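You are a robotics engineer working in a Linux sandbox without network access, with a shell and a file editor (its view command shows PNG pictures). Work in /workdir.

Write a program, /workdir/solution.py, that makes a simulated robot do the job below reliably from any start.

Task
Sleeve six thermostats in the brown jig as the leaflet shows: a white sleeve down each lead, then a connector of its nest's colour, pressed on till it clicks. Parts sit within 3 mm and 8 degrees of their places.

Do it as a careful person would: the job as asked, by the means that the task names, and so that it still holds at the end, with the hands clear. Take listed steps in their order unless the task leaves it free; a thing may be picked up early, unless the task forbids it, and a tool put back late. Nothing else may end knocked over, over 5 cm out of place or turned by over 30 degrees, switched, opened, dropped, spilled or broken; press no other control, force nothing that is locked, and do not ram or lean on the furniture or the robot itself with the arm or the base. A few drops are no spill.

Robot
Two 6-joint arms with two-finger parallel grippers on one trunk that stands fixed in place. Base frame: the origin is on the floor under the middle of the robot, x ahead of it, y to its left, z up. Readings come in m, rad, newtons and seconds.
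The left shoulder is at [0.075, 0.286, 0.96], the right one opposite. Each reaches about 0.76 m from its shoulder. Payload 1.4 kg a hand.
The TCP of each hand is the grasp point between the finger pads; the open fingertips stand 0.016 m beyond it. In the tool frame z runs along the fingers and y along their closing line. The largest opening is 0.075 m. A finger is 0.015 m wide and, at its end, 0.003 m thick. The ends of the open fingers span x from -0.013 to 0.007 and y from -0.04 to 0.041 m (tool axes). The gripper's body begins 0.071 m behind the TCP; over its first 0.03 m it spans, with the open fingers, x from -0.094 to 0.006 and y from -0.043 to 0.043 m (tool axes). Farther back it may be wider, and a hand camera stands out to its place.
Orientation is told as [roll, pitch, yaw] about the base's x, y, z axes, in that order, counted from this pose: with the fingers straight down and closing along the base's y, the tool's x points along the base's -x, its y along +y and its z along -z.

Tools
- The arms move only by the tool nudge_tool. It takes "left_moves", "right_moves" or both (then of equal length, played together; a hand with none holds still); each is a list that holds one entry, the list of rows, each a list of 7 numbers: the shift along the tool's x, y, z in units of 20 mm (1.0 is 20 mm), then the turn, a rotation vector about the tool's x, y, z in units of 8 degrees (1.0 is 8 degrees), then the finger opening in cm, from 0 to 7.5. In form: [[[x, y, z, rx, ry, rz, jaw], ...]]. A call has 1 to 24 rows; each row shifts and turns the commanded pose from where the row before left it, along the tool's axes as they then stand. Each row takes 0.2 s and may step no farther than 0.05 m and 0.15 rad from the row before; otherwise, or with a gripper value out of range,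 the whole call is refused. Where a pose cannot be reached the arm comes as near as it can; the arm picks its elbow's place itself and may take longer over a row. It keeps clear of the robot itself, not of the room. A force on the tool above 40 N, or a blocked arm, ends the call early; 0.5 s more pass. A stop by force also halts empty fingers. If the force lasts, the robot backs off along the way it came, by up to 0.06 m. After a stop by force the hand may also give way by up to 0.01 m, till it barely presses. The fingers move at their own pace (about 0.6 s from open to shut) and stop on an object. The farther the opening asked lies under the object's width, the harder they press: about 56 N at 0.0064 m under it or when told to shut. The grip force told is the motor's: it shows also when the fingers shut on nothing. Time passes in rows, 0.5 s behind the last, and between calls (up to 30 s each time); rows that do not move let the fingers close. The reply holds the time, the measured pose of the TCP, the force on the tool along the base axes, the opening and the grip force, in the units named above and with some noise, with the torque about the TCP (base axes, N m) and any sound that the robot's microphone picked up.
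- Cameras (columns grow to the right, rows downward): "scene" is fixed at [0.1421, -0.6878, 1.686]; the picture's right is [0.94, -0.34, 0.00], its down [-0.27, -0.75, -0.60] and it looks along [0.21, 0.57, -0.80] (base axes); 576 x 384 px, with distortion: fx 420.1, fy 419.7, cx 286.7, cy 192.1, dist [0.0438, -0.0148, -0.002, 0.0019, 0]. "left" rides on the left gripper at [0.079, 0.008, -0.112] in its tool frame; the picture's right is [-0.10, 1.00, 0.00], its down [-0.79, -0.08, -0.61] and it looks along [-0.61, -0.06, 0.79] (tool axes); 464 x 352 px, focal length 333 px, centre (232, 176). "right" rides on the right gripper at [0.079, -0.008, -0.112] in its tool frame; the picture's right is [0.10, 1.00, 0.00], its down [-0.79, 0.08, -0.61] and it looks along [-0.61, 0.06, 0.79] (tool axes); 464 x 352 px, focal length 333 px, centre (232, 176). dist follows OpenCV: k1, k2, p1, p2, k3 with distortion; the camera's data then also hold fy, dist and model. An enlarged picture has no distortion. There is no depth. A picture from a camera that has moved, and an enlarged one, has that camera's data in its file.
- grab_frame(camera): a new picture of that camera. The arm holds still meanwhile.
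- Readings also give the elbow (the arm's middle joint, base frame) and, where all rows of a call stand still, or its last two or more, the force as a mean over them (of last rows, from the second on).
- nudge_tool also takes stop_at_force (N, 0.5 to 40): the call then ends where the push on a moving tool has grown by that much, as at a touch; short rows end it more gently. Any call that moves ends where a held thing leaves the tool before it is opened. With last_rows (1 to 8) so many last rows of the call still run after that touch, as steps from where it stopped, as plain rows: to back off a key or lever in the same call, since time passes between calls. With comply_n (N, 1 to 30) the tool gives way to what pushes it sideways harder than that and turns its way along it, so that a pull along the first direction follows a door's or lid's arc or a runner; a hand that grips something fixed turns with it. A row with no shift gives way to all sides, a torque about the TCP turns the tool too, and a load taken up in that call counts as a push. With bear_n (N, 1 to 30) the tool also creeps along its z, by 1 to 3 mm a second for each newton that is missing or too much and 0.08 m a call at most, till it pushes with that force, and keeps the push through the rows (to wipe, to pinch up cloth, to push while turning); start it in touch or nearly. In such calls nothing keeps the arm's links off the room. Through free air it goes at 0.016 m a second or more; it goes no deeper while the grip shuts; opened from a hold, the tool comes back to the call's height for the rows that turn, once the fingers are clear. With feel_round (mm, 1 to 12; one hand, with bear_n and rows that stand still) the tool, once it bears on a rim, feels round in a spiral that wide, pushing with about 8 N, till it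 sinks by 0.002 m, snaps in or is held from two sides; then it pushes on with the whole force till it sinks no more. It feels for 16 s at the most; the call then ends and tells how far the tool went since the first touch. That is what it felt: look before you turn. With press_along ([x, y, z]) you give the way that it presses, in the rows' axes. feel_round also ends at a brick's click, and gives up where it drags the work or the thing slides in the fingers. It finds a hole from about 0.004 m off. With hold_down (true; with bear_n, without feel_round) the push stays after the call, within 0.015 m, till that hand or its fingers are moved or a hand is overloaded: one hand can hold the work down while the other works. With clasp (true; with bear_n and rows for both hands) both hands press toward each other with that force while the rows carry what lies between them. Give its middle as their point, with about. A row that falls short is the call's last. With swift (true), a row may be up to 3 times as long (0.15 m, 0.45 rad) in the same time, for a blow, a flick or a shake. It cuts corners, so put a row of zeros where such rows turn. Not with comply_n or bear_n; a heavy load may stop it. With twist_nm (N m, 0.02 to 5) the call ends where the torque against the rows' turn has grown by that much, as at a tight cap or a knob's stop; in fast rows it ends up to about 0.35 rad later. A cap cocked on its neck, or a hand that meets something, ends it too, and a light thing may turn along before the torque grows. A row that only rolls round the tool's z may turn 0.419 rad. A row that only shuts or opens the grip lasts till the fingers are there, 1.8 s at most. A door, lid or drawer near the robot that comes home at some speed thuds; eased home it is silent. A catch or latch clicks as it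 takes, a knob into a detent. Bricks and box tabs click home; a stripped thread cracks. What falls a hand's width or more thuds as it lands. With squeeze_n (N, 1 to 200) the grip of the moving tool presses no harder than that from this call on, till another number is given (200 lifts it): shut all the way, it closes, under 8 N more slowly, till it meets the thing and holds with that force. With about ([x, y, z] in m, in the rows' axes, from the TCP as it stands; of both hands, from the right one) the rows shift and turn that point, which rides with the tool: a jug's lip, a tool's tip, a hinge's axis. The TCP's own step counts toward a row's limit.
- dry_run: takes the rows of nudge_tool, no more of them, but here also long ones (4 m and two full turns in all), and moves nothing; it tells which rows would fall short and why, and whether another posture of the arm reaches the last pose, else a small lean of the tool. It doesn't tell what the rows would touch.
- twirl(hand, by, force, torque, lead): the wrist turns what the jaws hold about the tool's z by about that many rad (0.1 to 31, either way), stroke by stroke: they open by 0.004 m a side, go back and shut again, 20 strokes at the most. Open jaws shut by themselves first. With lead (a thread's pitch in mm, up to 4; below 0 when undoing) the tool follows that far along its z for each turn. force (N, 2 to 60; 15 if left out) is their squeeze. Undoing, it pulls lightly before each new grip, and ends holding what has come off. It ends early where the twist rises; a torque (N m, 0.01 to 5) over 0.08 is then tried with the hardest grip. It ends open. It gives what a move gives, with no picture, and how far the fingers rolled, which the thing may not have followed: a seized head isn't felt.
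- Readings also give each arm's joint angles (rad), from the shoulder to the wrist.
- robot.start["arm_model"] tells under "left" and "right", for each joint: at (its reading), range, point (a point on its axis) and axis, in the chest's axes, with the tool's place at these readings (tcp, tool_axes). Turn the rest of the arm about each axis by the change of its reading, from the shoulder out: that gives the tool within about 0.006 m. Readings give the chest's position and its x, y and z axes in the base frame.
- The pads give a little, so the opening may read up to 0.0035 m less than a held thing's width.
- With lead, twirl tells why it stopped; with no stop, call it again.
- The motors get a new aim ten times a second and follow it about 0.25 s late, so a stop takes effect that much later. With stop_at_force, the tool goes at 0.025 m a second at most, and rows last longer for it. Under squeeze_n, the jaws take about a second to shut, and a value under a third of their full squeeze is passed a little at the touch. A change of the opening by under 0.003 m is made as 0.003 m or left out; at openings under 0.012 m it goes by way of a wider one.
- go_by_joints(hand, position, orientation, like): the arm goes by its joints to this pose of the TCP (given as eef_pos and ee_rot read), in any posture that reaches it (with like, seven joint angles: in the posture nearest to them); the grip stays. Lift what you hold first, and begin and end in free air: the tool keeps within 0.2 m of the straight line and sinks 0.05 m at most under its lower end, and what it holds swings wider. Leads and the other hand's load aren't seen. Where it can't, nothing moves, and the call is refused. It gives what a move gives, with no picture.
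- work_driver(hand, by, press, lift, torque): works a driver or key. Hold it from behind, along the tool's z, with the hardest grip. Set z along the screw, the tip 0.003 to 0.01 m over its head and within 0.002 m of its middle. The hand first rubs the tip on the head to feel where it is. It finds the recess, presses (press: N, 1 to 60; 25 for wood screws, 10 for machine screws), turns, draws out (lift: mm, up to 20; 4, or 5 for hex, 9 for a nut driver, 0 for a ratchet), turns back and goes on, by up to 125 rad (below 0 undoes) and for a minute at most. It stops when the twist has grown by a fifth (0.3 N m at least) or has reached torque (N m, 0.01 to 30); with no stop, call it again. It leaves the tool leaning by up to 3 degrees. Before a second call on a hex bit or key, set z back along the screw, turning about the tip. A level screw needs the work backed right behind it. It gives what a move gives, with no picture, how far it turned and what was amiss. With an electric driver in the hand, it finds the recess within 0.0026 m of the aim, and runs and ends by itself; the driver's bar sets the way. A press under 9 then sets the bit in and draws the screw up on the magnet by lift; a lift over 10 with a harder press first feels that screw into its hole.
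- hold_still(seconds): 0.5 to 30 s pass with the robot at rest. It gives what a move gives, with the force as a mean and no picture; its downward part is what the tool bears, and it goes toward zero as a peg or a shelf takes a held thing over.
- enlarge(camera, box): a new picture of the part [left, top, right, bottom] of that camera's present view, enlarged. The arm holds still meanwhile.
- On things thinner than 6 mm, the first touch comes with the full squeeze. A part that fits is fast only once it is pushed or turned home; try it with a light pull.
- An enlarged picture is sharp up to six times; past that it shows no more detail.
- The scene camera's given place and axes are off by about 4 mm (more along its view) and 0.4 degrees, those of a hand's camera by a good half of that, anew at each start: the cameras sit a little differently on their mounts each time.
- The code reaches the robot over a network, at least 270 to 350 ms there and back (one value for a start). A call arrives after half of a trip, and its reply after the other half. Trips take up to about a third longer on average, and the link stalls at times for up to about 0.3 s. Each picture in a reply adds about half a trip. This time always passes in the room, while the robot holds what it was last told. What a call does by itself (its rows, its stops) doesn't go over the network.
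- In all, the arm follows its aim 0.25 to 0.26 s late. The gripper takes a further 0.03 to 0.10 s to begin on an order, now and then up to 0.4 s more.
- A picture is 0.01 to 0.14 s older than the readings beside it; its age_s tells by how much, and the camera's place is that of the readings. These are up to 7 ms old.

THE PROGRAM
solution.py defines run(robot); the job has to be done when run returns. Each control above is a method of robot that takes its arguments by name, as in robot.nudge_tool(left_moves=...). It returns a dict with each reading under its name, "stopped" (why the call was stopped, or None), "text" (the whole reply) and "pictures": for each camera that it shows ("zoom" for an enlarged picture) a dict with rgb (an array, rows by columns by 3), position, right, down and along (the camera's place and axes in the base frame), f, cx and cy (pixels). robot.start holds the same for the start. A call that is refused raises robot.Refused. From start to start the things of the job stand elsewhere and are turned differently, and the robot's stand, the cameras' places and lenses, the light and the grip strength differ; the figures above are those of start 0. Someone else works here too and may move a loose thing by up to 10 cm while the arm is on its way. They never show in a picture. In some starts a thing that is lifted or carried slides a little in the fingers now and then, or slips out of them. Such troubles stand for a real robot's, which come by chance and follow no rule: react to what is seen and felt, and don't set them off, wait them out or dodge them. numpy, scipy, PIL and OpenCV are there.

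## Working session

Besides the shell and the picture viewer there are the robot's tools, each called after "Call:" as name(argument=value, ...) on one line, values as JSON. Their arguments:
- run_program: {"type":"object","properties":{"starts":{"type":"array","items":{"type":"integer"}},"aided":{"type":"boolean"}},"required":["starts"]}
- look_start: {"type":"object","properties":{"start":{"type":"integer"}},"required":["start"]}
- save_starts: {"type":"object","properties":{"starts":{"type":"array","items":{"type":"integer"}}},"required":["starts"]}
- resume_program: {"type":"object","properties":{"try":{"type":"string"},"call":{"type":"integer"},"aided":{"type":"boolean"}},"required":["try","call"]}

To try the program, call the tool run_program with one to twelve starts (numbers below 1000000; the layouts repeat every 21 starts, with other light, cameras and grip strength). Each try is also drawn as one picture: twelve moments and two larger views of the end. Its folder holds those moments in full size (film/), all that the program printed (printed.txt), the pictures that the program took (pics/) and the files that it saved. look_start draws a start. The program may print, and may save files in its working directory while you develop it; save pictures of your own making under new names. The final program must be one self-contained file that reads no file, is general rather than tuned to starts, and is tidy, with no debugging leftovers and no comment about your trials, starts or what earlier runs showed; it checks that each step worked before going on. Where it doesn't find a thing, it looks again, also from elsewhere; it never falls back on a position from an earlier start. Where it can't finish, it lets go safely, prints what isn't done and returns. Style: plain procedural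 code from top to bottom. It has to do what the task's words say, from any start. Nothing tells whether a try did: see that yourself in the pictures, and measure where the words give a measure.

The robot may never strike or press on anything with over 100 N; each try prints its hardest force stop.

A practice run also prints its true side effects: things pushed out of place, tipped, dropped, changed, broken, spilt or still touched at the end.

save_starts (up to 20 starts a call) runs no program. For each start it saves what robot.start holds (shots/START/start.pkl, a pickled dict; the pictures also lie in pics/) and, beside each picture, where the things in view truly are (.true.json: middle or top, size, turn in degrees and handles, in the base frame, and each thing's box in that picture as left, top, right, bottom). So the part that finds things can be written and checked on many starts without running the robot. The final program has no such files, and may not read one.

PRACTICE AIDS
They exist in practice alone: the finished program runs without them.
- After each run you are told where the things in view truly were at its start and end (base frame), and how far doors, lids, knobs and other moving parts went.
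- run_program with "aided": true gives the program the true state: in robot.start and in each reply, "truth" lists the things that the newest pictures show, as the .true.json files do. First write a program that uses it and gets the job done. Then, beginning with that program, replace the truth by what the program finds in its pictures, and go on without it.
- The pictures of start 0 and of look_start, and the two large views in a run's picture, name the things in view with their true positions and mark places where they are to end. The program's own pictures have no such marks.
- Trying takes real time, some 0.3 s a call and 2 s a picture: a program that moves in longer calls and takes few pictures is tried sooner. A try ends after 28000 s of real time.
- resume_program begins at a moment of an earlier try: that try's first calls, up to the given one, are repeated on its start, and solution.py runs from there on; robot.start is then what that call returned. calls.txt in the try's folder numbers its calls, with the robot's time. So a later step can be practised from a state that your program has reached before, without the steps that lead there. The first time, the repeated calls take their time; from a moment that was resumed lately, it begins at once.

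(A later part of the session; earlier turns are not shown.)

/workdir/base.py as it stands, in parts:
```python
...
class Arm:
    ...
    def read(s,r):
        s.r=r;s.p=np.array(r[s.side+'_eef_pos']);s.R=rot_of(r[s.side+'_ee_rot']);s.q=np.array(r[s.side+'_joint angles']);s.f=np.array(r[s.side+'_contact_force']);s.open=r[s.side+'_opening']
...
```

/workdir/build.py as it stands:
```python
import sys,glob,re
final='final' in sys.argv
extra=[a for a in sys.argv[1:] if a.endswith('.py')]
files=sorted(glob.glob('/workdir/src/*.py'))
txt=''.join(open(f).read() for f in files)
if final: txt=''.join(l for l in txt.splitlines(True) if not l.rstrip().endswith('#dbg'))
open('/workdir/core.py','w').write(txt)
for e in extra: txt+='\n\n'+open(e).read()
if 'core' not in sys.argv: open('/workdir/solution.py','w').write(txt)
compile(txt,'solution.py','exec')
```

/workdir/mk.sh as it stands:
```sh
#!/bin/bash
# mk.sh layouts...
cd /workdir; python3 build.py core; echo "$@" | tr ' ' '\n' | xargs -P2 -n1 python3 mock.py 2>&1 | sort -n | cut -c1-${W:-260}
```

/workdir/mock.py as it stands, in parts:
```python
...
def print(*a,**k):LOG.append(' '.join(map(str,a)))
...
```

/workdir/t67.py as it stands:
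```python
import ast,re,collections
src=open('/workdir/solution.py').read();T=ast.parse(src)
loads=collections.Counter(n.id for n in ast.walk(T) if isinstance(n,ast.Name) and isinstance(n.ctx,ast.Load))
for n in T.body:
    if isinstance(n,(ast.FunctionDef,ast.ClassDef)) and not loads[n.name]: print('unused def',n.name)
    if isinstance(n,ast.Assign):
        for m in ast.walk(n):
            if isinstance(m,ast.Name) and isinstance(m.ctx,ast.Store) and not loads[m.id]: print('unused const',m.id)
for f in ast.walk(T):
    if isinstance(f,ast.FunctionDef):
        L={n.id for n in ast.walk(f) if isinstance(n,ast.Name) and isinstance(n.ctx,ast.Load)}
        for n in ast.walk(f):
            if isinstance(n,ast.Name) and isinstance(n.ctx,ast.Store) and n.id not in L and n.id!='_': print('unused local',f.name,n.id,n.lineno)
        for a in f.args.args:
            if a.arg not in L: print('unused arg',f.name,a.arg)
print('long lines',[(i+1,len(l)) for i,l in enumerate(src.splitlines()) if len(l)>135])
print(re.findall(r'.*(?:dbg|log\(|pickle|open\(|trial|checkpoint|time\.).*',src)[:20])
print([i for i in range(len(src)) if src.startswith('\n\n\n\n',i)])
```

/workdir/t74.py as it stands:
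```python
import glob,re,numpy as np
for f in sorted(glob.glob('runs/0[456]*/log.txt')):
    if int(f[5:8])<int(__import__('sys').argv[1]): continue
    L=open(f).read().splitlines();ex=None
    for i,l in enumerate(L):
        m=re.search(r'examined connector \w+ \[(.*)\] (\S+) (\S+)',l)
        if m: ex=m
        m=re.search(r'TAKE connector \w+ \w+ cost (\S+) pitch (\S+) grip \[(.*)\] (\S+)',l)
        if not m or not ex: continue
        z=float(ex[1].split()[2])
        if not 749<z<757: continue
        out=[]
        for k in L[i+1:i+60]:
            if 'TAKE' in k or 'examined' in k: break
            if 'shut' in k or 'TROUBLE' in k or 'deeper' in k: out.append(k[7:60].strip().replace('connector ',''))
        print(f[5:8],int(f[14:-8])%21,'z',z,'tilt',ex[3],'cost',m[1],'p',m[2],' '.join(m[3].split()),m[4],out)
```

Call:
run_program(starts=[16819,12619,12605,16805])

```text
start 16819: the program ran to its end; ended at 239 s after 135 calls; force stops 0; side effects: none; picture: runs/062_start16819/film.png
truly, at the start (base frame, m): stiff-lead thermostat middle [0.434, 0.179, 0.787], turned -177.0 degrees; short sleeve middle [0.537, -0.213, 0.777], turned -90.0 degrees; stiff-lead thermostat middle [0.367, 0.225, 0.787], turned -89.0 degrees; short sleeve middle [0.537, -0.255, 0.777], turned -90.0 degrees; stiff-lead thermostat middle [0.358, -0.046, 0.787], turned -176.0 degrees; short sleeve middle [0.537, -0.297, 0.777], turned -90.0 degrees; stiff-lead thermostat middle [0.372, 0.031, 0.787], turned -82.0 degrees; short sleeve middle [0.581, -0.213, 0.777], turned -90.0 degrees; stiff-lead thermostat middle [0.417, 0.073, 0.787], turned -93.0 degrees; short sleeve middle [0.581, -0.255, 0.777], turned -90.0 degrees; stiff-lead thermostat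 middle [0.662, 0.288, 0.787], turned 33.0 degrees; short sleeve middle [0.581, -0.297, 0.777], turned -90.0 degrees; red connector middle [0.547, -0.167, 0.745], turned 144.0 degrees; blue connector middle [0.572, 0.054, 0.745], turned 117.0 degrees; yellow connector middle [0.558, -0.389, 0.745], turned 140.0 degrees; blue connector middle [0.483, -0.073, 0.753], turned 1.0 degrees
truly, at the end (base frame, m): stiff-lead thermostat middle [0.434, 0.179, 0.787], turned -177.0 degrees; short sleeve middle [0.537, -0.213, 0.777], turned -90.0 degrees; stiff-lead thermostat middle [0.367, 0.225, 0.787], turned -89.0 degrees; short sleeve middle [0.537, -0.255, 0.777], turned -90.0 degrees; stiff-lead thermostat middle [0.358, -0.046, 0.787], turned -176.0 degrees; short sleeve middle [0.537, -0.297, 0.777], turned -90.0 degrees; stiff-lead thermostat middle [0.372, 0.031, 0.787], turned -82.0 degrees; short sleeve middle [0.581, -0.213, 0.777], turned -90.0 degrees; stiff-lead thermostat middle [0.417, 0.073, 0.787], turned -93.0 degrees; short sleeve middle [0.581, -0.255, 0.777], turned -90.0 degrees; stiff-lead thermostat middle [0.662, 0.288, 0.787], turned 33.0 degrees; short sleeve middle [0.581, -0.297, 0.777], turned -90.0 degrees; red connector middle [0.547, -0.167, 0.745], turned 144.0 degrees; blue connector middle [0.572, 0.054, 0.745], turned 117.0 degrees; yellow connector middle [0.558, -0.389, 0.745], turned 140.0 degrees; blue connector middle [0.27, -0.068, 0.744], turned -32.0 degrees
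cpu 14 nests [0, 0, 0, 0, 0, 0] good 0 troubles 0 lost 0 amiss 0 clock 239 aside 2

start 12619: the program ran to its end; ended at 238 s after 139 calls; force stops 0; side effects: none; picture: runs/062_start12619/film.png
truly, at the start (base frame, m): stiff-lead thermostat middle [0.434, 0.179, 0.787], turned -177.0 degrees; short sleeve middle [0.537, -0.213, 0.777], turned -90.0 degrees; stiff-lead thermostat middle [0.367, 0.225, 0.787], turned -89.0 degrees; short sleeve middle [0.537, -0.255, 0.777], turned -90.0 degrees; stiff-lead thermostat middle [0.358, -0.046, 0.787], turned -176.0 degrees; short sleeve middle [0.537, -0.297, 0.777], turned -90.0 degrees; stiff-lead thermostat middle [0.372, 0.031, 0.787], turned -82.0 degrees; short sleeve middle [0.581, -0.213, 0.777], turned -90.0 degrees; stiff-lead thermostat middle [0.417, 0.073, 0.787], turned -93.0 degrees; short sleeve middle [0.581, -0.255, 0.777], turned -90.0 degrees; stiff-lead thermostat middle [0.663, 0.287, 0.787], turned 33.0 degrees; short sleeve middle [0.581, -0.297, 0.777], turned -90.0 degrees; red connector middle [0.547, -0.168, 0.745], turned 144.0 degrees; blue connector middle [0.573, 0.054, 0.745], turned 117.0 degrees; yellow connector middle [0.558, -0.39, 0.745], turned 139.0 degrees; blue connector middle [0.483, -0.073, 0.753], turned 1.0 degrees
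truly, at the end (base frame, m): stiff-lead thermostat middle [0.434, 0.179, 0.787], turned -177.0 degrees; short sleeve middle [0.537, -0.213, 0.777], turned -90.0 degrees; stiff-lead thermostat middle [0.367, 0.225, 0.787], turned -89.0 degrees; short sleeve middle [0.537, -0.255, 0.777], turned -90.0 degrees; stiff-lead thermostat middle [0.358, -0.046, 0.787], turned -176.0 degrees; short sleeve middle [0.537, -0.297, 0.777], turned -90.0 degrees; stiff-lead thermostat middle [0.372, 0.031, 0.787], turned -82.0 degrees; short sleeve middle [0.581, -0.213, 0.777], turned -90.0 degrees; stiff-lead thermostat middle [0.417, 0.073, 0.787], turned -93.0 degrees; short sleeve middle [0.581, -0.255, 0.777], turned -90.0 degrees; stiff-lead thermostat middle [0.663, 0.287, 0.787], turned 33.0 degrees; short sleeve middle [0.581, -0.297, 0.777], turned -90.0 degrees; red connector middle [0.547, -0.168, 0.745], turned 144.0 degrees; blue connector middle [0.573, 0.054, 0.745], turned 117.0 degrees; yellow connector middle [0.558, -0.39, 0.745], turned 139.0 degrees; blue connector middle [0.268, -0.068, 0.744], turned -28.0 degrees
cpu 13 nests [0, 0, 0, 0, 0, 0] good 0 troubles 0 lost 0 amiss 0 clock 238 aside 2

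start 12605: the program ran to its end; ended at 258 s after 153 calls; force stops 0; side effects: none; picture: runs/062_start12605/film.png
truly, at the start (base frame, m): stiff-lead thermostat middle [0.478, 0.196, 0.787], turned 160.0 degrees; short sleeve middle [0.537, -0.313, 0.777], turned -90.0 degrees; stiff-lead thermostat middle [0.632, 0.037, 0.787], turned 178.0 degrees; short sleeve middle [0.537, -0.355, 0.777], turned -90.0 degrees; stiff-lead thermostat middle [0.585, 0.182, 0.787], turned 124.0 degrees; short sleeve middle [0.537, -0.397, 0.777], turned -90.0 degrees; stiff-lead thermostat middle [0.432, -0.044, 0.787], turned -168.0 degrees; short sleeve middle [0.581, -0.313, 0.777], turned -90.0 degrees; stiff-lead thermostat middle [0.692, 0.234, 0.787], turned -1.0 degrees; short sleeve middle [0.581, -0.355, 0.777], turned -90.0 degrees; stiff-lead thermostat middle [0.402, 0.019, 0.787], turned -120.0 degrees; short sleeve middle [0.581, -0.397, 0.777], turned -90.0 degrees; red connector middle [0.486, -0.074, 0.753], turned -153.0 degrees; blue connector middle [0.369, -0.328, 0.745], turned 162.0 degrees; yellow connector middle [0.508, -0.117, 0.759], turned 48.0 degrees; blue connector middle [0.503, -0.274, 0.745], turned 178.0 degrees
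truly, at the end (base frame, m): stiff-lead thermostat middle [0.478, 0.196, 0.787], turned 160.0 degrees; short sleeve middle [0.537, -0.313, 0.777], turned -90.0 degrees; stiff-lead thermostat middle [0.632, 0.037, 0.787], turned 178.0 degrees; short sleeve middle [0.537, -0.355, 0.777], turned -90.0 degrees; stiff-lead thermostat middle [0.585, 0.182, 0.787], turned 124.0 degrees; short sleeve middle [0.537, -0.397, 0.777], turned -90.0 degrees; stiff-lead thermostat middle [0.432, -0.044, 0.787], turned -168.0 degrees; short sleeve middle [0.581, -0.313, 0.777], turned -90.0 degrees; stiff-lead thermostat middle [0.692, 0.234, 0.787], turned -1.0 degrees; short sleeve middle [0.581, -0.355, 0.777], turned -90.0 degrees; stiff-lead thermostat middle [0.402, 0.019, 0.787], turned -120.0 degrees; short sleeve middle [0.581, -0.397, 0.777], turned -90.0 degrees; red connector middle [0.37, -0.121, 0.744], turned 2.0 degrees; blue connector middle [0.369, -0.328, 0.745], turned 162.0 degrees; yellow connector middle [0.335, -0.035, 0.744], turned 1.0 degrees; blue connector middle [0.503, -0.274, 0.745], turned 178.0 degrees
cpu 16 nests [0, 0, 0, 0, 0, 0] good 0 troubles 1 lost 0 amiss 0 clock 257 aside 2

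start 16805: the program ran to its end; ended at 259 s after 153 calls; force stops 0; side effects: none; picture: runs/062_start16805/film.png
truly, at the start (base frame, m): stiff-lead thermostat middle [0.478, 0.196, 0.787], turned 160.0 degrees; stiff-lead thermostat middle [0.632, 0.037, 0.787], turned 178.0 degrees; short sleeve middle [0.537, -0.355, 0.777], turned -90.0 degrees; stiff-lead thermostat middle [0.585, 0.182, 0.787], turned 124.0 degrees; short sleeve middle [0.537, -0.397, 0.777], turned -90.0 degrees; stiff-lead thermostat middle [0.432, -0.044, 0.787], turned -168.0 degrees; short sleeve middle [0.581, -0.313, 0.777], turned -90.0 degrees; stiff-lead thermostat middle [0.692, 0.234, 0.787], turned -1.0 degrees; short sleeve middle [0.581, -0.355, 0.777], turned -90.0 degrees; stiff-lead thermostat middle [0.402, 0.019, 0.787], turned -120.0 degrees; short sleeve middle [0.581, -0.397, 0.777], turned -90.0 degrees; red connector middle [0.486, -0.074, 0.753], turned -153.0 degrees; blue connector middle [0.369, -0.328, 0.745], turned 162.0 degrees; yellow connector middle [0.508, -0.117, 0.759], turned 48.0 degrees; blue connector middle [0.503, -0.274, 0.745], turned 178.0 degrees; red connector middle [0.373, -0.223, 0.745], turned -81.0 degrees
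truly, at the end (base frame, m): stiff-lead thermostat middle [0.478, 0.196, 0.787], turned 160.0 degrees; short sleeve middle [0.537, -0.313, 0.777], turned -90.0 degrees; stiff-lead thermostat middle [0.632, 0.037, 0.787], turned 178.0 degrees; short sleeve middle [0.537, -0.355, 0.777], turned -90.0 degrees; stiff-lead thermostat middle [0.585, 0.182, 0.787], turned 124.0 degrees; short sleeve middle [0.537, -0.397, 0.777], turned -90.0 degrees; stiff-lead thermostat middle [0.432, -0.044, 0.787], turned -168.0 degrees; short sleeve middle [0.581, -0.313, 0.777], turned -90.0 degrees; stiff-lead thermostat middle [0.692, 0.234, 0.787], turned -1.0 degrees; short sleeve middle [0.581, -0.355, 0.777], turned -90.0 degrees; stiff-lead thermostat middle [0.402, 0.019, 0.787], turned -120.0 degrees; short sleeve middle [0.581, -0.397, 0.777], turned -90.0 degrees; red connector middle [0.369, -0.124, 0.745], turned 30.0 degrees; blue connector middle [0.369, -0.328, 0.745], turned 162.0 degrees; yellow connector middle [0.332, -0.037, 0.744], turned -179.0 degrees; blue connector middle [0.503, -0.274, 0.745], turned 178.0 degrees
cpu 15 nests [0, 0, 0, 0, 0, 0] good 0 troubles 0 lost 0 amiss 0 clock 259 aside 2
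```

```bash
cd /workdir && python3 t74.py 62
```

```text
062 5 z 753.61 tilt -0.1 cost 3.06 p -0.0 17.34 -0.01 13.8 20.0 ['deeper 29 2.71 -27.8 4.08 1.7', 'shut 8.0']
062 19 z 754.0 tilt 0.02 cost 2.78 p -0.0 -16.37 -0.01 15.88 20.0 ['deeper 33 -4.08 -1.94 4.6 1.7', 'shut 8.0']
062 5 z 753.7 tilt 0.03 cost 2.73 p -0.0 16.6 0. 16.06 20.0 ['deeper 29 2.56 -27.29 5.25 6.1', 'shut 8.0']
062 19 z 754.32 tilt -0.01 cost 2.86 p -0.0 -16.26 0. 15.27 20.0 ['deeper 33 -2.74 -2.52 4.09 0.7', 'shut 7.8']
```

```bash
cd /workdir && timeout 560 ./mk.sh 5 19 1 15 2>&1 | tail -8 | cut -c1-200; rm -rf src_bak15; cp -r src src_bak15; python3 build.py final && cp solution.py solution_final063.py && python3 t67.py 2>&1 | cut -c1-80; grep -c "dbg\|pickle\|open(" solution.py; grep -n "^def sunk_in" -A34 solution.py
```

```text
1 nests 333333 t 1716 cpu 109 aside 6 reach 0 amiss 0 {}
5 nests 333333 t 1888 cpu 122 aside 8 reach 0 amiss 0 {}
15 nests 333333 t 1676 cpu 115 aside 5 reach 0 amiss 0 {}
19 nests 333333 t 1734 cpu 107 aside 5 reach 0 amiss 0 {}
long lines []
['    logs = np.log(cv2.GaussianBlur(rgb, (0, 0), 0.6) + 8)', '    cast = np.med
[]
0
2302:def sunk_in(part):
2303-    """The nest in which a connector lies so deep that its widest line is under the rim; else None."""
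2304-    x, y, z = local(world["jig"], placed(part["frame"], 15 * MM * UP))
2305-    nest = abs(y - NEST_Y).argmin()
2306-    sunk = part["kind"] == "connector" and abs(x) < 10 * MM and abs(y - NEST_Y[nest]) < 16 * MM and z < 0.8 * MM
2307-    return nest if sunk else None
2308-
2309-
2310-def reach_into_nest(arm, part, nest):
2311-    """Nudge a sunk connector to its nest's middle, where the fingers fit in beside it: from the rim they would squeeze it out."""
2312-    set_jaw(arm, WIDTHS["connector"] + 1 * MM)
2313-    first = tool_pose(arm)
2314-    top = first[0][2] - tip_depth(first[1], arm["jaw"]) - 0.8 * MM
2315-    expected = np.r_[nest_frame(nest)[0][:2], heading(world["jig"][1][:, 0])]
2316-    for _ in range(4):
2317-        tool = tool_pose(arm)
2318-        tips = placed(tool, 16 * MM * UP)
2319-        view = look_closely(arm, tips, 0.06)
2320-        rim = level_frame(fit_level(view, JIG_EDGES - (0, NEST_Y[nest], 0), expected, top, (24, 12, 6, 3))[0], top)
2321-        shift = (first[0][2] - tool[0][2] + 0.3 * MM) * UP - local(rim, tips)[0] * rim[1][:, 0]
2322-        askew = wrap(2 * (heading(rim[1][:, 0]) - heading(tool[1][:, 1]))) / 2
2323-        p, axes = moved_frame(tool, np.r_[shift, askew * UP], tips)
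2324-        if joint_room(arm, p, axes) < 0.03 or np.min(clearance(arm, p + 10 * MM * UP, axes, arm["jaw"], [part])) < 2 * MM:
2325-            break
2326-        settle(arm, p, axes)
2327-        on_the_rim = lower(arm, np.zeros(3), p, 4.5 * MM) and first[0][2] - tool_pose(arm)[0][2] < 3 * MM
2328-        ease_off(arm)
2329-        if not on_the_rim:
2330-            break
2331-    part["frame"] = carried(tool_pose(arm), grip_of(first, part))
2332-
2333-
2334-def grasp(part, move):
2335-    """Close a hand on a part as planned."""
2336-    arm, grip, (p, axes) = move["arm"], move["grip"], move["pose"]
```

Call:
run_program(starts=[18919,18905,18901,18918,18911,18902,18903,18910,18913,18920,18906,18908])

```text
start 18919: the program ran to its end; ended at 2515 s after 1525 calls; force stops 0; side effects: none; picture: runs/063_start18919/film.png
truly, at the start (base frame, m): stiff-lead thermostat middle [0.434, 0.179, 0.787], turned -177.0 degrees; short sleeve middle [0.537, -0.213, 0.777], turned -90.0 degrees; stiff-lead thermostat middle [0.367, 0.225, 0.787], turned -89.0 degrees; short sleeve middle [0.537, -0.255, 0.777], turned -90.0 degrees; stiff-lead thermostat middle [0.358, -0.046, 0.787], turned -176.0 degrees; short sleeve middle [0.537, -0.297, 0.777], turned -90.0 degrees; stiff-lead thermostat middle [0.372, 0.031, 0.787], turned -82.0 degrees; short sleeve middle [0.581, -0.213, 0.777], turned -90.0 degrees; stiff-lead thermostat middle [0.417, 0.073, 0.787], turned -93.0 degrees; short sleeve middle [0.581, -0.255, 0.777], turned -90.0 degrees; stiff-lead thermostat middle [0.662, 0.288, 0.787], turned 33.0 degrees; short sleeve middle [0.581, -0.297, 0.777], turned -90.0 degrees; red connector middle [0.547, -0.167, 0.745], turned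 144.0 degrees; blue connector middle [0.572, 0.054, 0.745], turned 117.0 degrees; yellow connector middle [0.558, -0.389, 0.745], turned 140.0 degrees; blue connector middle [0.483, -0.073, 0.753], turned 1.0 degrees
truly, at the end (base frame, m): stiff-lead thermostat middle [0.485, 0.12, 0.796], turned -90.0 degrees; short sleeve middle [0.486, 0.119, 0.791], turned -87.0 degrees; stiff-lead thermostat middle [0.485, 0.072, 0.796], turned -90.0 degrees; short sleeve middle [0.486, 0.024, 0.791], turned -67.0 degrees; stiff-lead thermostat middle [0.485, -0.072, 0.796], turned -90.0 degrees; short sleeve middle [0.485, -0.072, 0.791], turned -59.0 degrees; stiff-lead thermostat middle [0.485, -0.12, 0.796], turned -91.0 degrees; short sleeve middle [0.484, 0.072, 0.791], turned -100.0 degrees; stiff-lead thermostat middle [0.485, 0.024, 0.796], turned -90.0 degrees; short sleeve middle [0.486, -0.024, 0.791], turned -97.0 degrees; stiff-lead thermostat middle [0.486, -0.023, 0.796], turned -90.0 degrees; short sleeve middle [0.486, -0.12, 0.791], turned -42.0 degrees; red connector middle [0.485, -0.071, 0.845], turned 149.0 degrees; blue connector middle [0.485, 0.072, 0.845], turned -148.0 degrees; yellow connector middle [0.485, -0.12, 0.845], turned 141.0 degrees; blue connector middle [0.485, -0.023, 0.845], turned -80.0 degrees
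All six thermostats are sleeved and have their connectors.

start 18905: the program ran to its end; ended at 2587 s after 1618 calls; force stops 0; side effects: none; picture: runs/063_start18905/film.png
truly, at the start (base frame, m): stiff-lead thermostat middle [0.478, 0.196, 0.787], turned 160.0 degrees; stiff-lead thermostat middle [0.632, 0.037, 0.787], turned 178.0 degrees; short sleeve middle [0.537, -0.355, 0.777], turned -90.0 degrees; stiff-lead thermostat middle [0.585, 0.182, 0.787], turned 124.0 degrees; short sleeve middle [0.537, -0.397, 0.777], turned -90.0 degrees; stiff-lead thermostat middle [0.432, -0.044, 0.787], turned -168.0 degrees; stiff-lead thermostat middle [0.692, 0.234, 0.787], turned -1.0 degrees; short sleeve middle [0.581, -0.355, 0.777], turned -90.0 degrees; stiff-lead thermostat middle [0.402, 0.019, 0.787], turned -120.0 degrees; short sleeve middle [0.581, -0.397, 0.777], turned -90.0 degrees; red connector middle [0.486, -0.074, 0.753], turned -153.0 degrees; blue connector middle [0.369, -0.328, 0.745], turned 162.0 degrees; yellow connector middle [0.508, -0.117, 0.759], turned 48.0 degrees; blue connector middle [0.503, -0.274, 0.745], turned 178.0 degrees; red connector middle [0.373, -0.223, 0.745], turned -81.0 degrees; yellow connector middle [0.423, -0.244, 0.745], turned -45.0 degrees
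truly, at the end (base frame, m): stiff-lead thermostat middle [0.486, -0.027, 0.796], turned -90.0 degrees; short sleeve middle [0.485, 0.021, 0.791], turned -76.0 degrees; stiff-lead thermostat middle [0.485, -0.123, 0.796], turned -90.0 degrees; short sleeve middle [0.486, -0.077, 0.791], turned -97.0 degrees; stiff-lead thermostat middle [0.486, -0.22, 0.796], turned -90.0 degrees; short sleeve middle [0.486, -0.172, 0.791], turned -89.0 degrees; stiff-lead thermostat middle [0.485, 0.021, 0.796], turned -90.0 degrees; short sleeve middle [0.486, -0.027, 0.791], turned -83.0 degrees; stiff-lead thermostat middle [0.486, -0.172, 0.796], turned -90.0 degrees; short sleeve middle [0.485, -0.124, 0.791], turned -102.0 degrees; stiff-lead thermostat middle [0.485, -0.076, 0.796], turned -90.0 degrees; short sleeve middle [0.486, -0.221, 0.791], turned -99.0 degrees; red connector middle [0.486, -0.172, 0.845], turned 175.0 degrees; yellow connector middle [0.485, -0.076, 0.845], turned -65.0 degrees; blue connector middle [0.486, -0.123, 0.845], turned 173.0 degrees; yellow connector middle [0.486, -0.22, 0.845], turned 149.0 degrees
A step failed: a connector is no longer where it was
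A step failed: the connector is not between the fingers
All six thermostats are sleeved and have their connectors.

start 18901: the program ran to its end; ended at 2438 s after 1512 calls; force stops 0; side effects: none; picture: runs/063_start18901/film.png
truly, at the start (base frame, m): stiff-lead thermostat middle [0.777, 0.181, 0.787], turned 100.0 degrees; short sleeve middle [0.537, -0.263, 0.777], turned -90.0 degrees; stiff-lead thermostat middle [0.583, 0.187, 0.787], turned -8.0 degrees; short sleeve middle [0.537, -0.305, 0.777], turned -90.0 degrees; stiff-lead thermostat middle [0.556, 0.108, 0.787], turned 105.0 degrees; short sleeve middle [0.537, -0.347, 0.777], turned -90.0 degrees; stiff-lead thermostat middle [0.539, -0.15, 0.787], turned 79.0 degrees; short sleeve middle [0.581, -0.263, 0.777], turned -90.0 degrees; stiff-lead thermostat middle [0.628, 0.13, 0.787], turned -2.0 degrees; short sleeve middle [0.581, -0.305, 0.777], turned -90.0 degrees; stiff-lead thermostat middle [0.589, -0.04, 0.787], turned 15.0 degrees; short sleeve middle [0.581, -0.347, 0.777], turned -90.0 degrees; red connector middle [0.42, -0.44, 0.745], turned 118.0 degrees; blue connector middle [0.564, -0.083, 0.745], turned 14.0 degrees; yellow connector middle [0.488, -0.114, 0.755], turned 142.0 degrees; blue connector middle [0.457, -0.235, 0.744], turned 95.0 degrees
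truly, at the end (base frame, m): stiff-lead thermostat middle [0.485, -0.122, 0.796], turned -90.0 degrees; short sleeve middle [0.486, -0.17, 0.791], turned -100.0 degrees; stiff-lead thermostat middle [0.486, 0.021, 0.796], turned -90.0 degrees; short sleeve middle [0.485, 0.021, 0.791], turned -55.0 degrees; stiff-lead thermostat middle [0.486, 0.071, 0.796], turned -90.0 degrees; short sleeve middle [0.484, -0.073, 0.791], turned -93.0 degrees; stiff-lead thermostat middle [0.485, -0.073, 0.796], turned -90.0 degrees; short sleeve middle [0.485, 0.07, 0.791], turned -155.0 degrees; stiff-lead thermostat middle [0.486, -0.026, 0.796], turned -90.0 degrees; short sleeve middle [0.486, -0.025, 0.791], turned -74.0 degrees; stiff-lead thermostat middle [0.485, -0.17, 0.796], turned -90.0 degrees; short sleeve middle [0.485, -0.122, 0.791], turned -73.0 degrees; red connector middle [0.485, 0.071, 0.845], turned 155.0 degrees; blue connector middle [0.485, 0.022, 0.845], turned -180.0 degrees; yellow connector middle [0.485, -0.17, 0.845], turned 51.0 degrees; blue connector middle [0.485, -0.073, 0.845], turned -179.0 degrees
All six thermostats are sleeved and have their connectors.

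start 18918: the program ran to its end; ended at 2455 s after 1464 calls; force stops 0; side effects: none; picture: runs/063_start18918/film.png
truly, at the start (base frame, m): stiff-lead thermostat middle [0.394, 0.068, 0.787], turned 154.0 degrees; short sleeve middle [0.537, -0.163, 0.777], turned -90.0 degrees; stiff-lead thermostat middle [0.574, 0.168, 0.787], turned -68.0 degrees; short sleeve middle [0.537, -0.205, 0.777], turned -90.0 degrees; stiff-lead thermostat middle [0.533, 0.282, 0.787], turned 21.0 degrees; stiff-lead thermostat middle [0.279, 0.168, 0.787], turned -65.0 degrees; short sleeve middle [0.581, -0.163, 0.777], turned -90.0 degrees; stiff-lead thermostat middle [0.693, 0.373, 0.787], turned -117.0 degrees; short sleeve middle [0.581, -0.205, 0.777], turned -90.0 degrees; stiff-lead thermostat middle [0.528, 0.35, 0.787], turned 134.0 degrees; short sleeve middle [0.581, -0.247, 0.777], turned -90.0 degrees; red connector middle [0.36, -0.155, 0.745], turned 148.0 degrees; blue connector middle [0.377, -0.214, 0.745], turned -135.0 degrees; yellow connector middle [0.439, -0.276, 0.745], turned 176.0 degrees; blue connector middle [0.607, 0.055, 0.745], turned 47.0 degrees; yellow connector middle [0.488, -0.013, 0.755], turned -60.0 degrees
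truly, at the end (base frame, m): stiff-lead thermostat middle [0.485, 0.17, 0.796], turned -90.0 degrees; short sleeve middle [0.485, 0.171, 0.791], turned -78.0 degrees; stiff-lead thermostat middle [0.486, 0.075, 0.796], turned -90.0 degrees; short sleeve middle [0.486, 0.074, 0.791], turned -102.0 degrees; stiff-lead thermostat middle [0.485, -0.022, 0.796], turned -90.0 degrees; short sleeve middle [0.486, -0.022, 0.791], turned -89.0 degrees; stiff-lead thermostat middle [0.485, -0.07, 0.796], turned -90.0 degrees; short sleeve middle [0.485, 0.122, 0.791], turned -72.0 degrees; stiff-lead thermostat middle [0.486, 0.027, 0.796], turned -90.0 degrees; short sleeve middle [0.485, 0.027, 0.791], turned -93.0 degrees; stiff-lead thermostat middle [0.484, 0.122, 0.796], turned -90.0 degrees; short sleeve middle [0.485, -0.07, 0.791], turned -51.0 degrees; red connector middle [0.485, -0.022, 0.845], turned 163.0 degrees; blue connector middle [0.485, 0.027, 0.845], turned -173.0 degrees; yellow connector middle [0.485, 0.075, 0.845], turned -173.0 degrees; blue connector middle [0.484, 0.122, 0.845], turned -148.0 degrees
A step failed: a connector is no longer where it was
All six thermostats are sleeved and have their connectors.

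start 18911: the program ran to its end; ended at 2102 s after 1293 calls; force stops 0; side effects: none; picture: runs/063_start18911/film.png
truly, at the start (base frame, m): stiff-lead thermostat middle [0.397, -0.465, 0.787], turned 124.0 degrees; short sleeve middle [0.229, -0.53, 0.777], turned -135.0 degrees; stiff-lead thermostat middle [0.497, -0.154, 0.787], turned -165.0 degrees; short sleeve middle [0.199, -0.56, 0.777], turned -135.0 degrees; stiff-lead thermostat middle [0.417, -0.057, 0.787], turned 78.0 degrees; short sleeve middle [0.17, -0.59, 0.777], turned -135.0 degrees; stiff-lead thermostat middle [0.368, -0.085, 0.787], turned -158.0 degrees; short sleeve middle [0.26, -0.561, 0.777], turned -135.0 degrees; stiff-lead thermostat middle [0.307, -0.177, 0.787], turned 161.0 degrees; short sleeve middle [0.231, -0.591, 0.777], turned -135.0 degrees; stiff-lead thermostat middle [0.41, -0.147, 0.787], turned -100.0 degrees; short sleeve middle [0.201, -0.621, 0.777], turned -135.0 degrees; red connector middle [0.356, -0.574, 0.745], turned 93.0 degrees; blue connector middle [0.359, -0.226, 0.745], turned 129.0 degrees; yellow connector middle [0.226, -0.351, 0.745], turned 57.0 degrees; blue connector middle [0.382, -0.515, 0.745], turned -89.0 degrees
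truly, at the end (base frame, m): stiff-lead thermostat middle [0.258, -0.427, 0.796], turned -136.0 degrees; short sleeve middle [0.427, -0.257, 0.791], turned -152.0 degrees; stiff-lead thermostat middle [0.326, -0.36, 0.796], turned -135.0 degrees; short sleeve middle [0.36, -0.327, 0.791], turned -159.0 degrees; stiff-lead thermostat middle [0.292, -0.394, 0.796], turned -135.0 degrees; short sleeve middle [0.291, -0.393, 0.791], turned 177.0 degrees; stiff-lead thermostat middle [0.36, -0.327, 0.796], turned -135.0 degrees; short sleeve middle [0.394, -0.292, 0.791], turned -160.0 degrees; stiff-lead thermostat middle [0.428, -0.257, 0.796], turned -135.0 degrees; short sleeve middle [0.327, -0.359, 0.791], turned -175.0 degrees; stiff-lead thermostat middle [0.394, -0.292, 0.796], turned -135.0 degrees; short sleeve middle [0.258, -0.427, 0.791], turned 118.0 degrees; red connector middle [0.428, -0.257, 0.845], turned 134.0 degrees; blue connector middle [0.394, -0.292, 0.845], turned 134.0 degrees; yellow connector middle [0.36, -0.327, 0.845], turned 128.0 degrees; blue connector middle [0.326, -0.359, 0.845], turned 121.0 degrees
All six thermostats are sleeved and have their connectors.

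start 18902: the program ran to its end; ended at 2239 s after 1332 calls; force stops 0; side effects: none; picture: runs/063_start18902/film.png
truly, at the start (base frame, m): stiff-lead thermostat middle [0.469, 0.213, 0.787], turned -51.0 degrees; stiff-lead thermostat middle [0.554, 0.103, 0.787], turned 153.0 degrees; short sleeve middle [0.537, -0.255, 0.777], turned -90.0 degrees; stiff-lead thermostat middle [0.558, -0.068, 0.787], turned 0.0 degrees; stiff-lead thermostat middle [0.588, 0.231, 0.787], turned -131.0 degrees; short sleeve middle [0.581, -0.213, 0.777], turned -90.0 degrees; stiff-lead thermostat middle [0.4, 0.379, 0.787], turned 1.0 degrees; stiff-lead thermostat middle [0.357, 0.28, 0.787], turned 65.0 degrees; short sleeve middle [0.581, -0.297, 0.777], turned -90.0 degrees; red connector middle [0.401, -0.013, 0.745], turned 156.0 degrees; blue connector middle [0.457, -0.028, 0.759], turned 146.0 degrees; yellow connector middle [0.425, 0.018, 0.745], turned 133.0 degrees; blue connector middle [0.627, -0.265, 0.745], turned 72.0 degrees; red connector middle [0.519, -0.395, 0.745], turned -171.0 degrees; yellow connector middle [0.376, -0.025, 0.745], turned -61.0 degrees
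truly, at the end (base frame, m): stiff-lead thermostat middle [0.485, 0.121, 0.796], turned -90.0 degrees; short sleeve middle [0.484, 0.12, 0.791], turned -80.0 degrees; stiff-lead thermostat middle [0.485, 0.025, 0.796], turned -90.0 degrees; short sleeve middle [0.486, 0.024, 0.791], turned -95.0 degrees; stiff-lead thermostat middle [0.485, -0.119, 0.796], turned -90.0 degrees; short sleeve middle [0.486, -0.072, 0.791], turned -58.0 degrees; stiff-lead thermostat middle [0.486, -0.024, 0.796], turned -90.0 degrees; short sleeve middle [0.485, 0.072, 0.791], turned -155.0 degrees; stiff-lead thermostat middle [0.486, 0.072, 0.796], turned -90.0 degrees; short sleeve middle [0.486, -0.025, 0.791], turned -125.0 degrees; stiff-lead thermostat middle [0.485, -0.072, 0.796], turned -90.0 degrees; short sleeve middle [0.485, -0.12, 0.791], turned -112.0 degrees; red connector middle [0.485, -0.072, 0.845], turned 163.0 degrees; yellow connector middle [0.485, 0.025, 0.845], turned 174.0 degrees; blue connector middle [0.485, -0.024, 0.845], turned -179.0 degrees; yellow connector middle [0.485, -0.119, 0.845], turned 165.0 degrees
A step failed: a connector is no longer where it was
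A step failed: a connector does not show where it should
All six thermostats are sleeved and have their connectors.

start 18903: the program ran to its end; ended at 2315 s after 1392 calls; force stops 0; side effects: none; picture: runs/063_start18903/film.png
truly, at the start (base frame, m): stiff-lead thermostat middle [0.55, 0.295, 0.787], turned 150.0 degrees; stiff-lead thermostat middle [0.375, 0.14, 0.787], turned -159.0 degrees; stiff-lead thermostat middle [0.561, 0.237, 0.787], turned 31.0 degrees; stiff-lead thermostat middle [0.405, 0.194, 0.787], turned -95.0 degrees; short sleeve middle [0.581, -0.113, 0.777], turned -90.0 degrees; stiff-lead thermostat middle [0.413, 0.02, 0.787], turned -118.0 degrees; stiff-lead thermostat middle [0.448, 0.414, 0.787], turned 118.0 degrees; red connector middle [0.362, 0.094, 0.745], turned 142.0 degrees; blue connector middle [0.586, 0.06, 0.745], turned -37.0 degrees; yellow connector middle [0.632, 0.036, 0.745], turned 108.0 degrees; blue connector middle [0.635, -0.135, 0.745], turned 176.0 degrees; red connector middle [0.383, -0.247, 0.745], turned -37.0 degrees; yellow connector middle [0.469, 0.149, 0.758], turned 122.0 degrees; ceramic spacer middle [0.455, 0.566, 0.767], turned -90.0 degrees
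truly, at the end (base frame, m): stiff-lead thermostat middle [0.485, -0.02, 0.796], turned -90.0 degrees; short sleeve middle [0.485, 0.219, 0.791], turned -124.0 degrees; stiff-lead thermostat middle [0.484, 0.075, 0.796], turned -90.0 degrees; stiff-lead thermostat middle [0.485, 0.028, 0.796], turned -91.0 degrees; short sleeve middle [0.485, 0.029, 0.791], turned -67.0 degrees; stiff-lead thermostat middle [0.485, 0.124, 0.796], turned -90.0 degrees; stiff-lead thermostat middle [0.485, 0.22, 0.796], turned -90.0 degrees; stiff-lead thermostat middle [0.485, 0.172, 0.796], turned -90.0 degrees; short sleeve middle [0.485, -0.02, 0.791], turned -99.0 degrees; red connector middle [0.485, 0.028, 0.845], turned 161.0 degrees; blue connector middle [0.484, 0.076, 0.845], turned 90.0 degrees; yellow connector middle [0.485, -0.02, 0.845], turned -172.0 degrees; blue connector middle [0.484, 0.172, 0.845], turned 133.0 degrees; red connector middle [0.485, 0.22, 0.845], turned 178.0 degrees; yellow connector middle [0.485, 0.124, 0.845], turned 180.0 degrees; ceramic spacer middle [0.455, 0.566, 0.767], turned -90.0 degrees
All six thermostats are sleeved and have their connectors.

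start 18910: the program ran to its end; ended at 2320 s after 1425 calls; force stops 0; side effects: none; picture: runs/063_start18910/film.png
truly, at the start (base frame, m): stiff-lead thermostat middle [0.6, 0.101, 0.787], turned 14.0 degrees; stiff-lead thermostat middle [0.375, 0.089, 0.787], turned 25.0 degrees; stiff-lead thermostat middle [0.638, 0.158, 0.787], turned 66.0 degrees; stiff-lead thermostat middle [0.498, 0.42, 0.787], turned 83.0 degrees; short sleeve middle [0.581, -0.163, 0.777], turned -90.0 degrees; stiff-lead thermostat middle [0.547, 0.161, 0.787], turned 85.0 degrees; stiff-lead thermostat middle [0.54, 0.35, 0.787], turned 155.0 degrees; red connector middle [0.413, -0.034, 0.745], turned -118.0 degrees; blue connector middle [0.369, 0.15, 0.745], turned 59.0 degrees; yellow connector middle [0.432, -0.076, 0.745], turned -24.0 degrees; blue connector middle [0.395, -0.197, 0.745], turned -126.0 degrees; yellow connector middle [0.519, -0.048, 0.745], turned 73.0 degrees
truly, at the end (base frame, m): stiff-lead thermostat middle [0.486, -0.022, 0.796], turned -90.0 degrees; short sleeve middle [0.485, 0.169, 0.791], turned -78.0 degrees; stiff-lead thermostat middle [0.485, 0.17, 0.796], turned -90.0 degrees; short sleeve middle [0.485, 0.075, 0.791], turned -154.0 degrees; stiff-lead thermostat middle [0.486, 0.026, 0.796], turned -90.0 degrees; short sleeve middle [0.485, -0.022, 0.791], turned -67.0 degrees; stiff-lead thermostat middle [0.485, -0.069, 0.796], turned -90.0 degrees; short sleeve middle [0.485, 0.122, 0.791], turned -81.0 degrees; stiff-lead thermostat middle [0.485, 0.075, 0.796], turned -90.0 degrees; short sleeve middle [0.485, 0.026, 0.791], turned -62.0 degrees; stiff-lead thermostat middle [0.485, 0.122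, 0.796], turned -90.0 degrees; short sleeve middle [0.485, -0.07, 0.791], turned -42.0 degrees; blue connector middle [0.485, 0.122, 0.845], turned -165.0 degrees; yellow connector middle [0.485, 0.075, 0.845], turned -110.0 degrees; blue connector middle [0.485, 0.026, 0.845], turned 171.0 degrees; red connector middle [0.485, -0.022, 0.845], turned -98.0 degrees
All six thermostats are sleeved and have their connectors.

start 18913: the program ran to its end; ended at 2465 s after 1526 calls; force stops 0; side effects: none; picture: runs/063_start18913/film.png
truly, at the start (base frame, m): stiff-lead thermostat middle [0.57, -0.042, 0.787], turned -59.0 degrees; short sleeve middle [0.537, -0.313, 0.777], turned -90.0 degrees; stiff-lead thermostat middle [0.701, 0.176, 0.787], turned 52.0 degrees; short sleeve middle [0.537, -0.355, 0.777], turned -90.0 degrees; stiff-lead thermostat middle [0.33, 0.107, 0.787], turned 26.0 degrees; short sleeve middle [0.537, -0.397, 0.777], turned -90.0 degrees; stiff-lead thermostat middle [0.251, 0.038, 0.787], turned -111.0 degrees; short sleeve middle [0.581, -0.313, 0.777], turned -90.0 degrees; stiff-lead thermostat middle [0.404, 0.062, 0.787], turned -47.0 degrees; short sleeve middle [0.581, -0.355, 0.777], turned -90.0 degrees; stiff-lead thermostat middle [0.496, 0.145, 0.787], turned 107.0 degrees; short sleeve middle [0.581, -0.397, 0.777], turned -90.0 degrees; red connector middle [0.401, -0.287, 0.745], turned -5.0 degrees; blue connector middle [0.678, -0.42, 0.745], turned -29.0 degrees; yellow connector middle [0.526, -0.243, 0.745], turned 77.0 degrees; blue connector middle [0.43, -0.203, 0.745], turned 127.0 degrees
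truly, at the end (base frame, m): stiff-lead thermostat middle [0.486, -0.028, 0.796], turned -90.0 degrees; short sleeve middle [0.485, 0.021, 0.791], turned -96.0 degrees; stiff-lead thermostat middle [0.484, -0.22, 0.796], turned -90.0 degrees; short sleeve middle [0.484, -0.076, 0.791], turned -75.0 degrees; stiff-lead thermostat middle [0.486, -0.172, 0.796], turned -90.0 degrees; short sleeve middle [0.485, -0.172, 0.791], turned -103.0 degrees; stiff-lead thermostat middle [0.485, -0.124, 0.796], turned -90.0 degrees; short sleeve middle [0.486, -0.028, 0.791], turned -139.0 degrees; stiff-lead thermostat middle [0.485, 0.02, 0.796], turned -90.0 degrees; short sleeve middle [0.485, -0.123, 0.791], turned -105.0 degrees; stiff-lead thermostat middle [0.484, -0.076, 0.796], turned -90.0 degrees; short sleeve middle [0.485, -0.22, 0.791], turned -52.0 degrees; red connector middle [0.486, -0.172, 0.845], turned 172.0 degrees; blue connector middle [0.486, -0.028, 0.845], turned 8.0 degrees; yellow connector middle [0.484, -0.22, 0.845], turned 134.0 degrees; blue connector middle [0.485, -0.124, 0.846], turned 166.0 degrees
All six thermostats are sleeved and have their connectors.

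start 18920: the program ran to its end; ended at 2622 s after 1572 calls; force stops 0; side effects: none; picture: runs/063_start18920/film.png
truly, at the start (base frame, m): stiff-lead thermostat middle [0.503, 0.304, 0.787], turned -178.0 degrees; short sleeve middle [0.537, -0.163, 0.777], turned -90.0 degrees; stiff-lead thermostat middle [0.36, 0.331, 0.787], turned 175.0 degrees; short sleeve middle [0.537, -0.205, 0.777], turned -90.0 degrees; stiff-lead thermostat middle [0.309, 0.061, 0.787], turned -16.0 degrees; short sleeve middle [0.537, -0.247, 0.777], turned -90.0 degrees; stiff-lead thermostat middle [0.6, 0.002, 0.787], turned -10.0 degrees; short sleeve middle [0.581, -0.163, 0.777], turned -90.0 degrees; stiff-lead thermostat middle [0.568, 0.415, 0.787], turned -153.0 degrees; short sleeve middle [0.581, -0.205, 0.777], turned -90.0 degrees; stiff-lead thermostat middle [0.577, 0.295, 0.787], turned -91.0 degrees; short sleeve middle [0.581, -0.247, 0.777], turned -90.0 degrees; red connector middle [0.397, -0.147, 0.745], turned -15.0 degrees; blue connector middle [0.465, 0.045, 0.759], turned 17.0 degrees; yellow connector middle [0.399, 0.017, 0.745], turned 96.0 degrees; blue connector middle [0.492, -0.09, 0.759], turned 163.0 degrees
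truly, at the end (base frame, m): short sleeve middle [0.485, -0.022, 0.791], turned 169.0 degrees; stiff-lead thermostat middle [0.485, 0.075, 0.796], turned -90.0 degrees; stiff-lead thermostat middle [0.485, 0.026, 0.796], turned -90.0 degrees; short sleeve middle [0.485, -0.071, 0.791], turned -77.0 degrees; stiff-lead thermostat middle [0.484, -0.022, 0.796], turned -90.0 degrees; stiff-lead thermostat middle [0.485, -0.07, 0.796], turned -90.0 degrees; short sleeve middle [0.485, 0.026, 0.791], turned -71.0 degrees; red connector middle [0.485, -0.022, 0.845], turned 159.0 degrees; yellow connector middle [0.485, -0.07, 0.845], turned 171.0 degrees; blue connector middle [0.485, 0.026, 0.845], turned 156.0 degrees
A step failed: the fingers did not close on the connector
All six thermostats are sleeved and have their connectors.

start 18906: the program ran to its end; ended at 2185 s after 1385 calls; force stops 0; side effects: none; picture: runs/063_start18906/film.png
truly, at the start (base frame, m): stiff-lead thermostat middle [0.722, -0.36, 0.787], turned -72.0 degrees; short sleeve middle [0.229, -0.601, 0.777], turned -135.0 degrees; stiff-lead thermostat middle [0.479, -0.465, 0.787], turned -39.0 degrees; short sleeve middle [0.199, -0.631, 0.777], turned -135.0 degrees; stiff-lead thermostat middle [0.461, -0.006, 0.787], turned -2.0 degrees; short sleeve middle [0.17, -0.66, 0.777], turned -135.0 degrees; stiff-lead thermostat middle [0.277, -0.161, 0.787], turned 94.0 degrees; short sleeve middle [0.26, -0.632, 0.777], turned -135.0 degrees; stiff-lead thermostat middle [0.356, -0.482, 0.787], turned 49.0 degrees; short sleeve middle [0.23, -0.662, 0.777], turned -135.0 degrees; stiff-lead thermostat middle [0.659, -0.355, 0.787], turned 50.0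 degrees; short sleeve middle [0.201, -0.692, 0.777], turned -135.0 degrees; red connector middle [0.206, -0.394, 0.745], turned -166.0 degrees; blue connector middle [0.283, -0.599, 0.744], turned 59.0 degrees; yellow connector middle [0.224, -0.743, 0.745], turned -46.0 degrees; blue connector middle [0.079, -0.554, 0.745], turned -60.0 degrees
truly, at the end (base frame, m): stiff-lead thermostat middle [0.394, -0.362, 0.796], turned -135.0 degrees; short sleeve middle [0.427, -0.329, 0.791], turned -99.0 degrees; stiff-lead thermostat middle [0.36, -0.397, 0.796], turned -135.0 degrees; short sleeve middle [0.361, -0.397, 0.791], turned -144.0 degrees; stiff-lead thermostat middle [0.326, -0.431, 0.796], turned -135.0 degrees; short sleeve middle [0.293, -0.465, 0.791], turned -177.0 degrees; stiff-lead thermostat middle [0.257, -0.499, 0.796], turned -135.0 degrees; short sleeve middle [0.394, -0.362, 0.791], turned -142.0 degrees; stiff-lead thermostat middle [0.428, -0.329, 0.796], turned -135.0 degrees; short sleeve middle [0.326, -0.432, 0.791], turned -160.0 degrees; stiff-lead thermostat middle [0.293, -0.465, 0.796], turned -135.0 degrees; short sleeve middle [0.257, -0.499, 0.791], turned -133.0 degrees; red connector middle [0.293, -0.465, 0.845], turned -165.0 degrees; blue connector middle [0.394, -0.362, 0.845], turned -41.0 degrees; yellow connector middle [0.257, -0.499, 0.845], turned 172.0 degrees; blue connector middle [0.326, -0.431, 0.845], turned 93.0 degrees
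All six thermostats are sleeved and have their connectors.

start 18908: the program ran to its end; ended at 2313 s after 1437 calls; force stops 0; side effects: none; picture: runs/063_start18908/film.png
truly, at the start (base frame, m): stiff-lead thermostat middle [0.398, -0.087, 0.787], turned -73.0 degrees; short sleeve middle [0.37, -0.389, 0.777], turned -135.0 degrees; stiff-lead thermostat middle [0.711, -0.039, 0.787], turned -40.0 degrees; stiff-lead thermostat middle [0.732, 0.037, 0.787], turned -150.0 degrees; stiff-lead thermostat middle [0.495, -0.293, 0.787], turned 16.0 degrees; short sleeve middle [0.402, -0.42, 0.777], turned -135.0 degrees; stiff-lead thermostat middle [0.488, 0.05, 0.787], turned 66.0 degrees; stiff-lead thermostat middle [0.664, -0.099, 0.787], turned 120.0 degrees; red connector middle [0.517, -0.141, 0.759], turned -54.0 degrees; blue connector middle [0.329, -0.283, 0.745], turned 110.0 degrees; yellow connector middle [0.415, -0.353, 0.745], turned -143.0 degrees; blue connector middle [0.412, -0.468, 0.745], turned 54.0 degrees; red connector middle [0.529, -0.23, 0.745], turned -144.0 degrees; yellow connector middle [0.591, -0.22, 0.745], turned 9.0 degrees; sleeving leaflet middle [0.61, -0.453, 0.873], turned -134.0 degrees
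truly, at the end (base frame, m): stiff-lead thermostat middle [0.467, -0.218, 0.796], turned -135.0 degrees; short sleeve middle [0.57, -0.116, 0.791], turned -99.0 degrees; stiff-lead thermostat middle [0.434, -0.253, 0.796], turned -135.0 degrees; short sleeve middle [0.4, -0.286, 0.791], turned -170.0 degrees; stiff-lead thermostat middle [0.57, -0.116, 0.796], turned -135.0 degrees; short sleeve middle [0.466, -0.218, 0.791], turned -166.0 degrees; stiff-lead thermostat middle [0.4, -0.286, 0.796], turned -135.0 degrees; short sleeve middle [0.536, -0.15, 0.791], turned -123.0 degrees; stiff-lead thermostat middle [0.502, -0.184, 0.796], turned -135.0 degrees; short sleeve middle [0.502, -0.185, 0.791], turned -138.0 degrees; stiff-lead thermostat middle [0.536, -0.151, 0.796], turned -135.0 degrees; short sleeve middle [0.435, -0.252, 0.791], turned -145.0 degrees; red connector middle [0.569, -0.116, 0.845], turned 172.0 degrees; blue connector middle [0.536, -0.151, 0.845], turned 157.0 degrees; yellow connector middle [0.502, -0.184, 0.845], turned 174.0 degrees; blue connector middle [0.467, -0.218, 0.845], turned 150.0 degrees
A step failed: the connector is not between the fingers
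A step failed: a connector is no longer where it was
A step failed: a connector is no longer where it was
All six thermostats are sleeved and have their connectors.
```

```bash
cd /workdir && cmp solution.py solution_final063.py && echo same && wc -l solution.py && python3 -c "import ast;ast.parse(open('solution.py').read());print('ok')" && grep -n -i -E "open\(|np\.load|pickle|imwrite|\.save|truth|dbg|debug" solution.py | head; ls runs | grep ^063; ls runs/063_start18920
```

```text
same
3135 solution.py
ok
063_start18901
063_start18902
063_start18903
063_start18905
063_start18906
063_start18908
063_start18910
063_start18911
063_start18913
063_start18918
063_start18919
063_start18920
calls.txt
film
film.png
pics
printed.txt
solution.py
```

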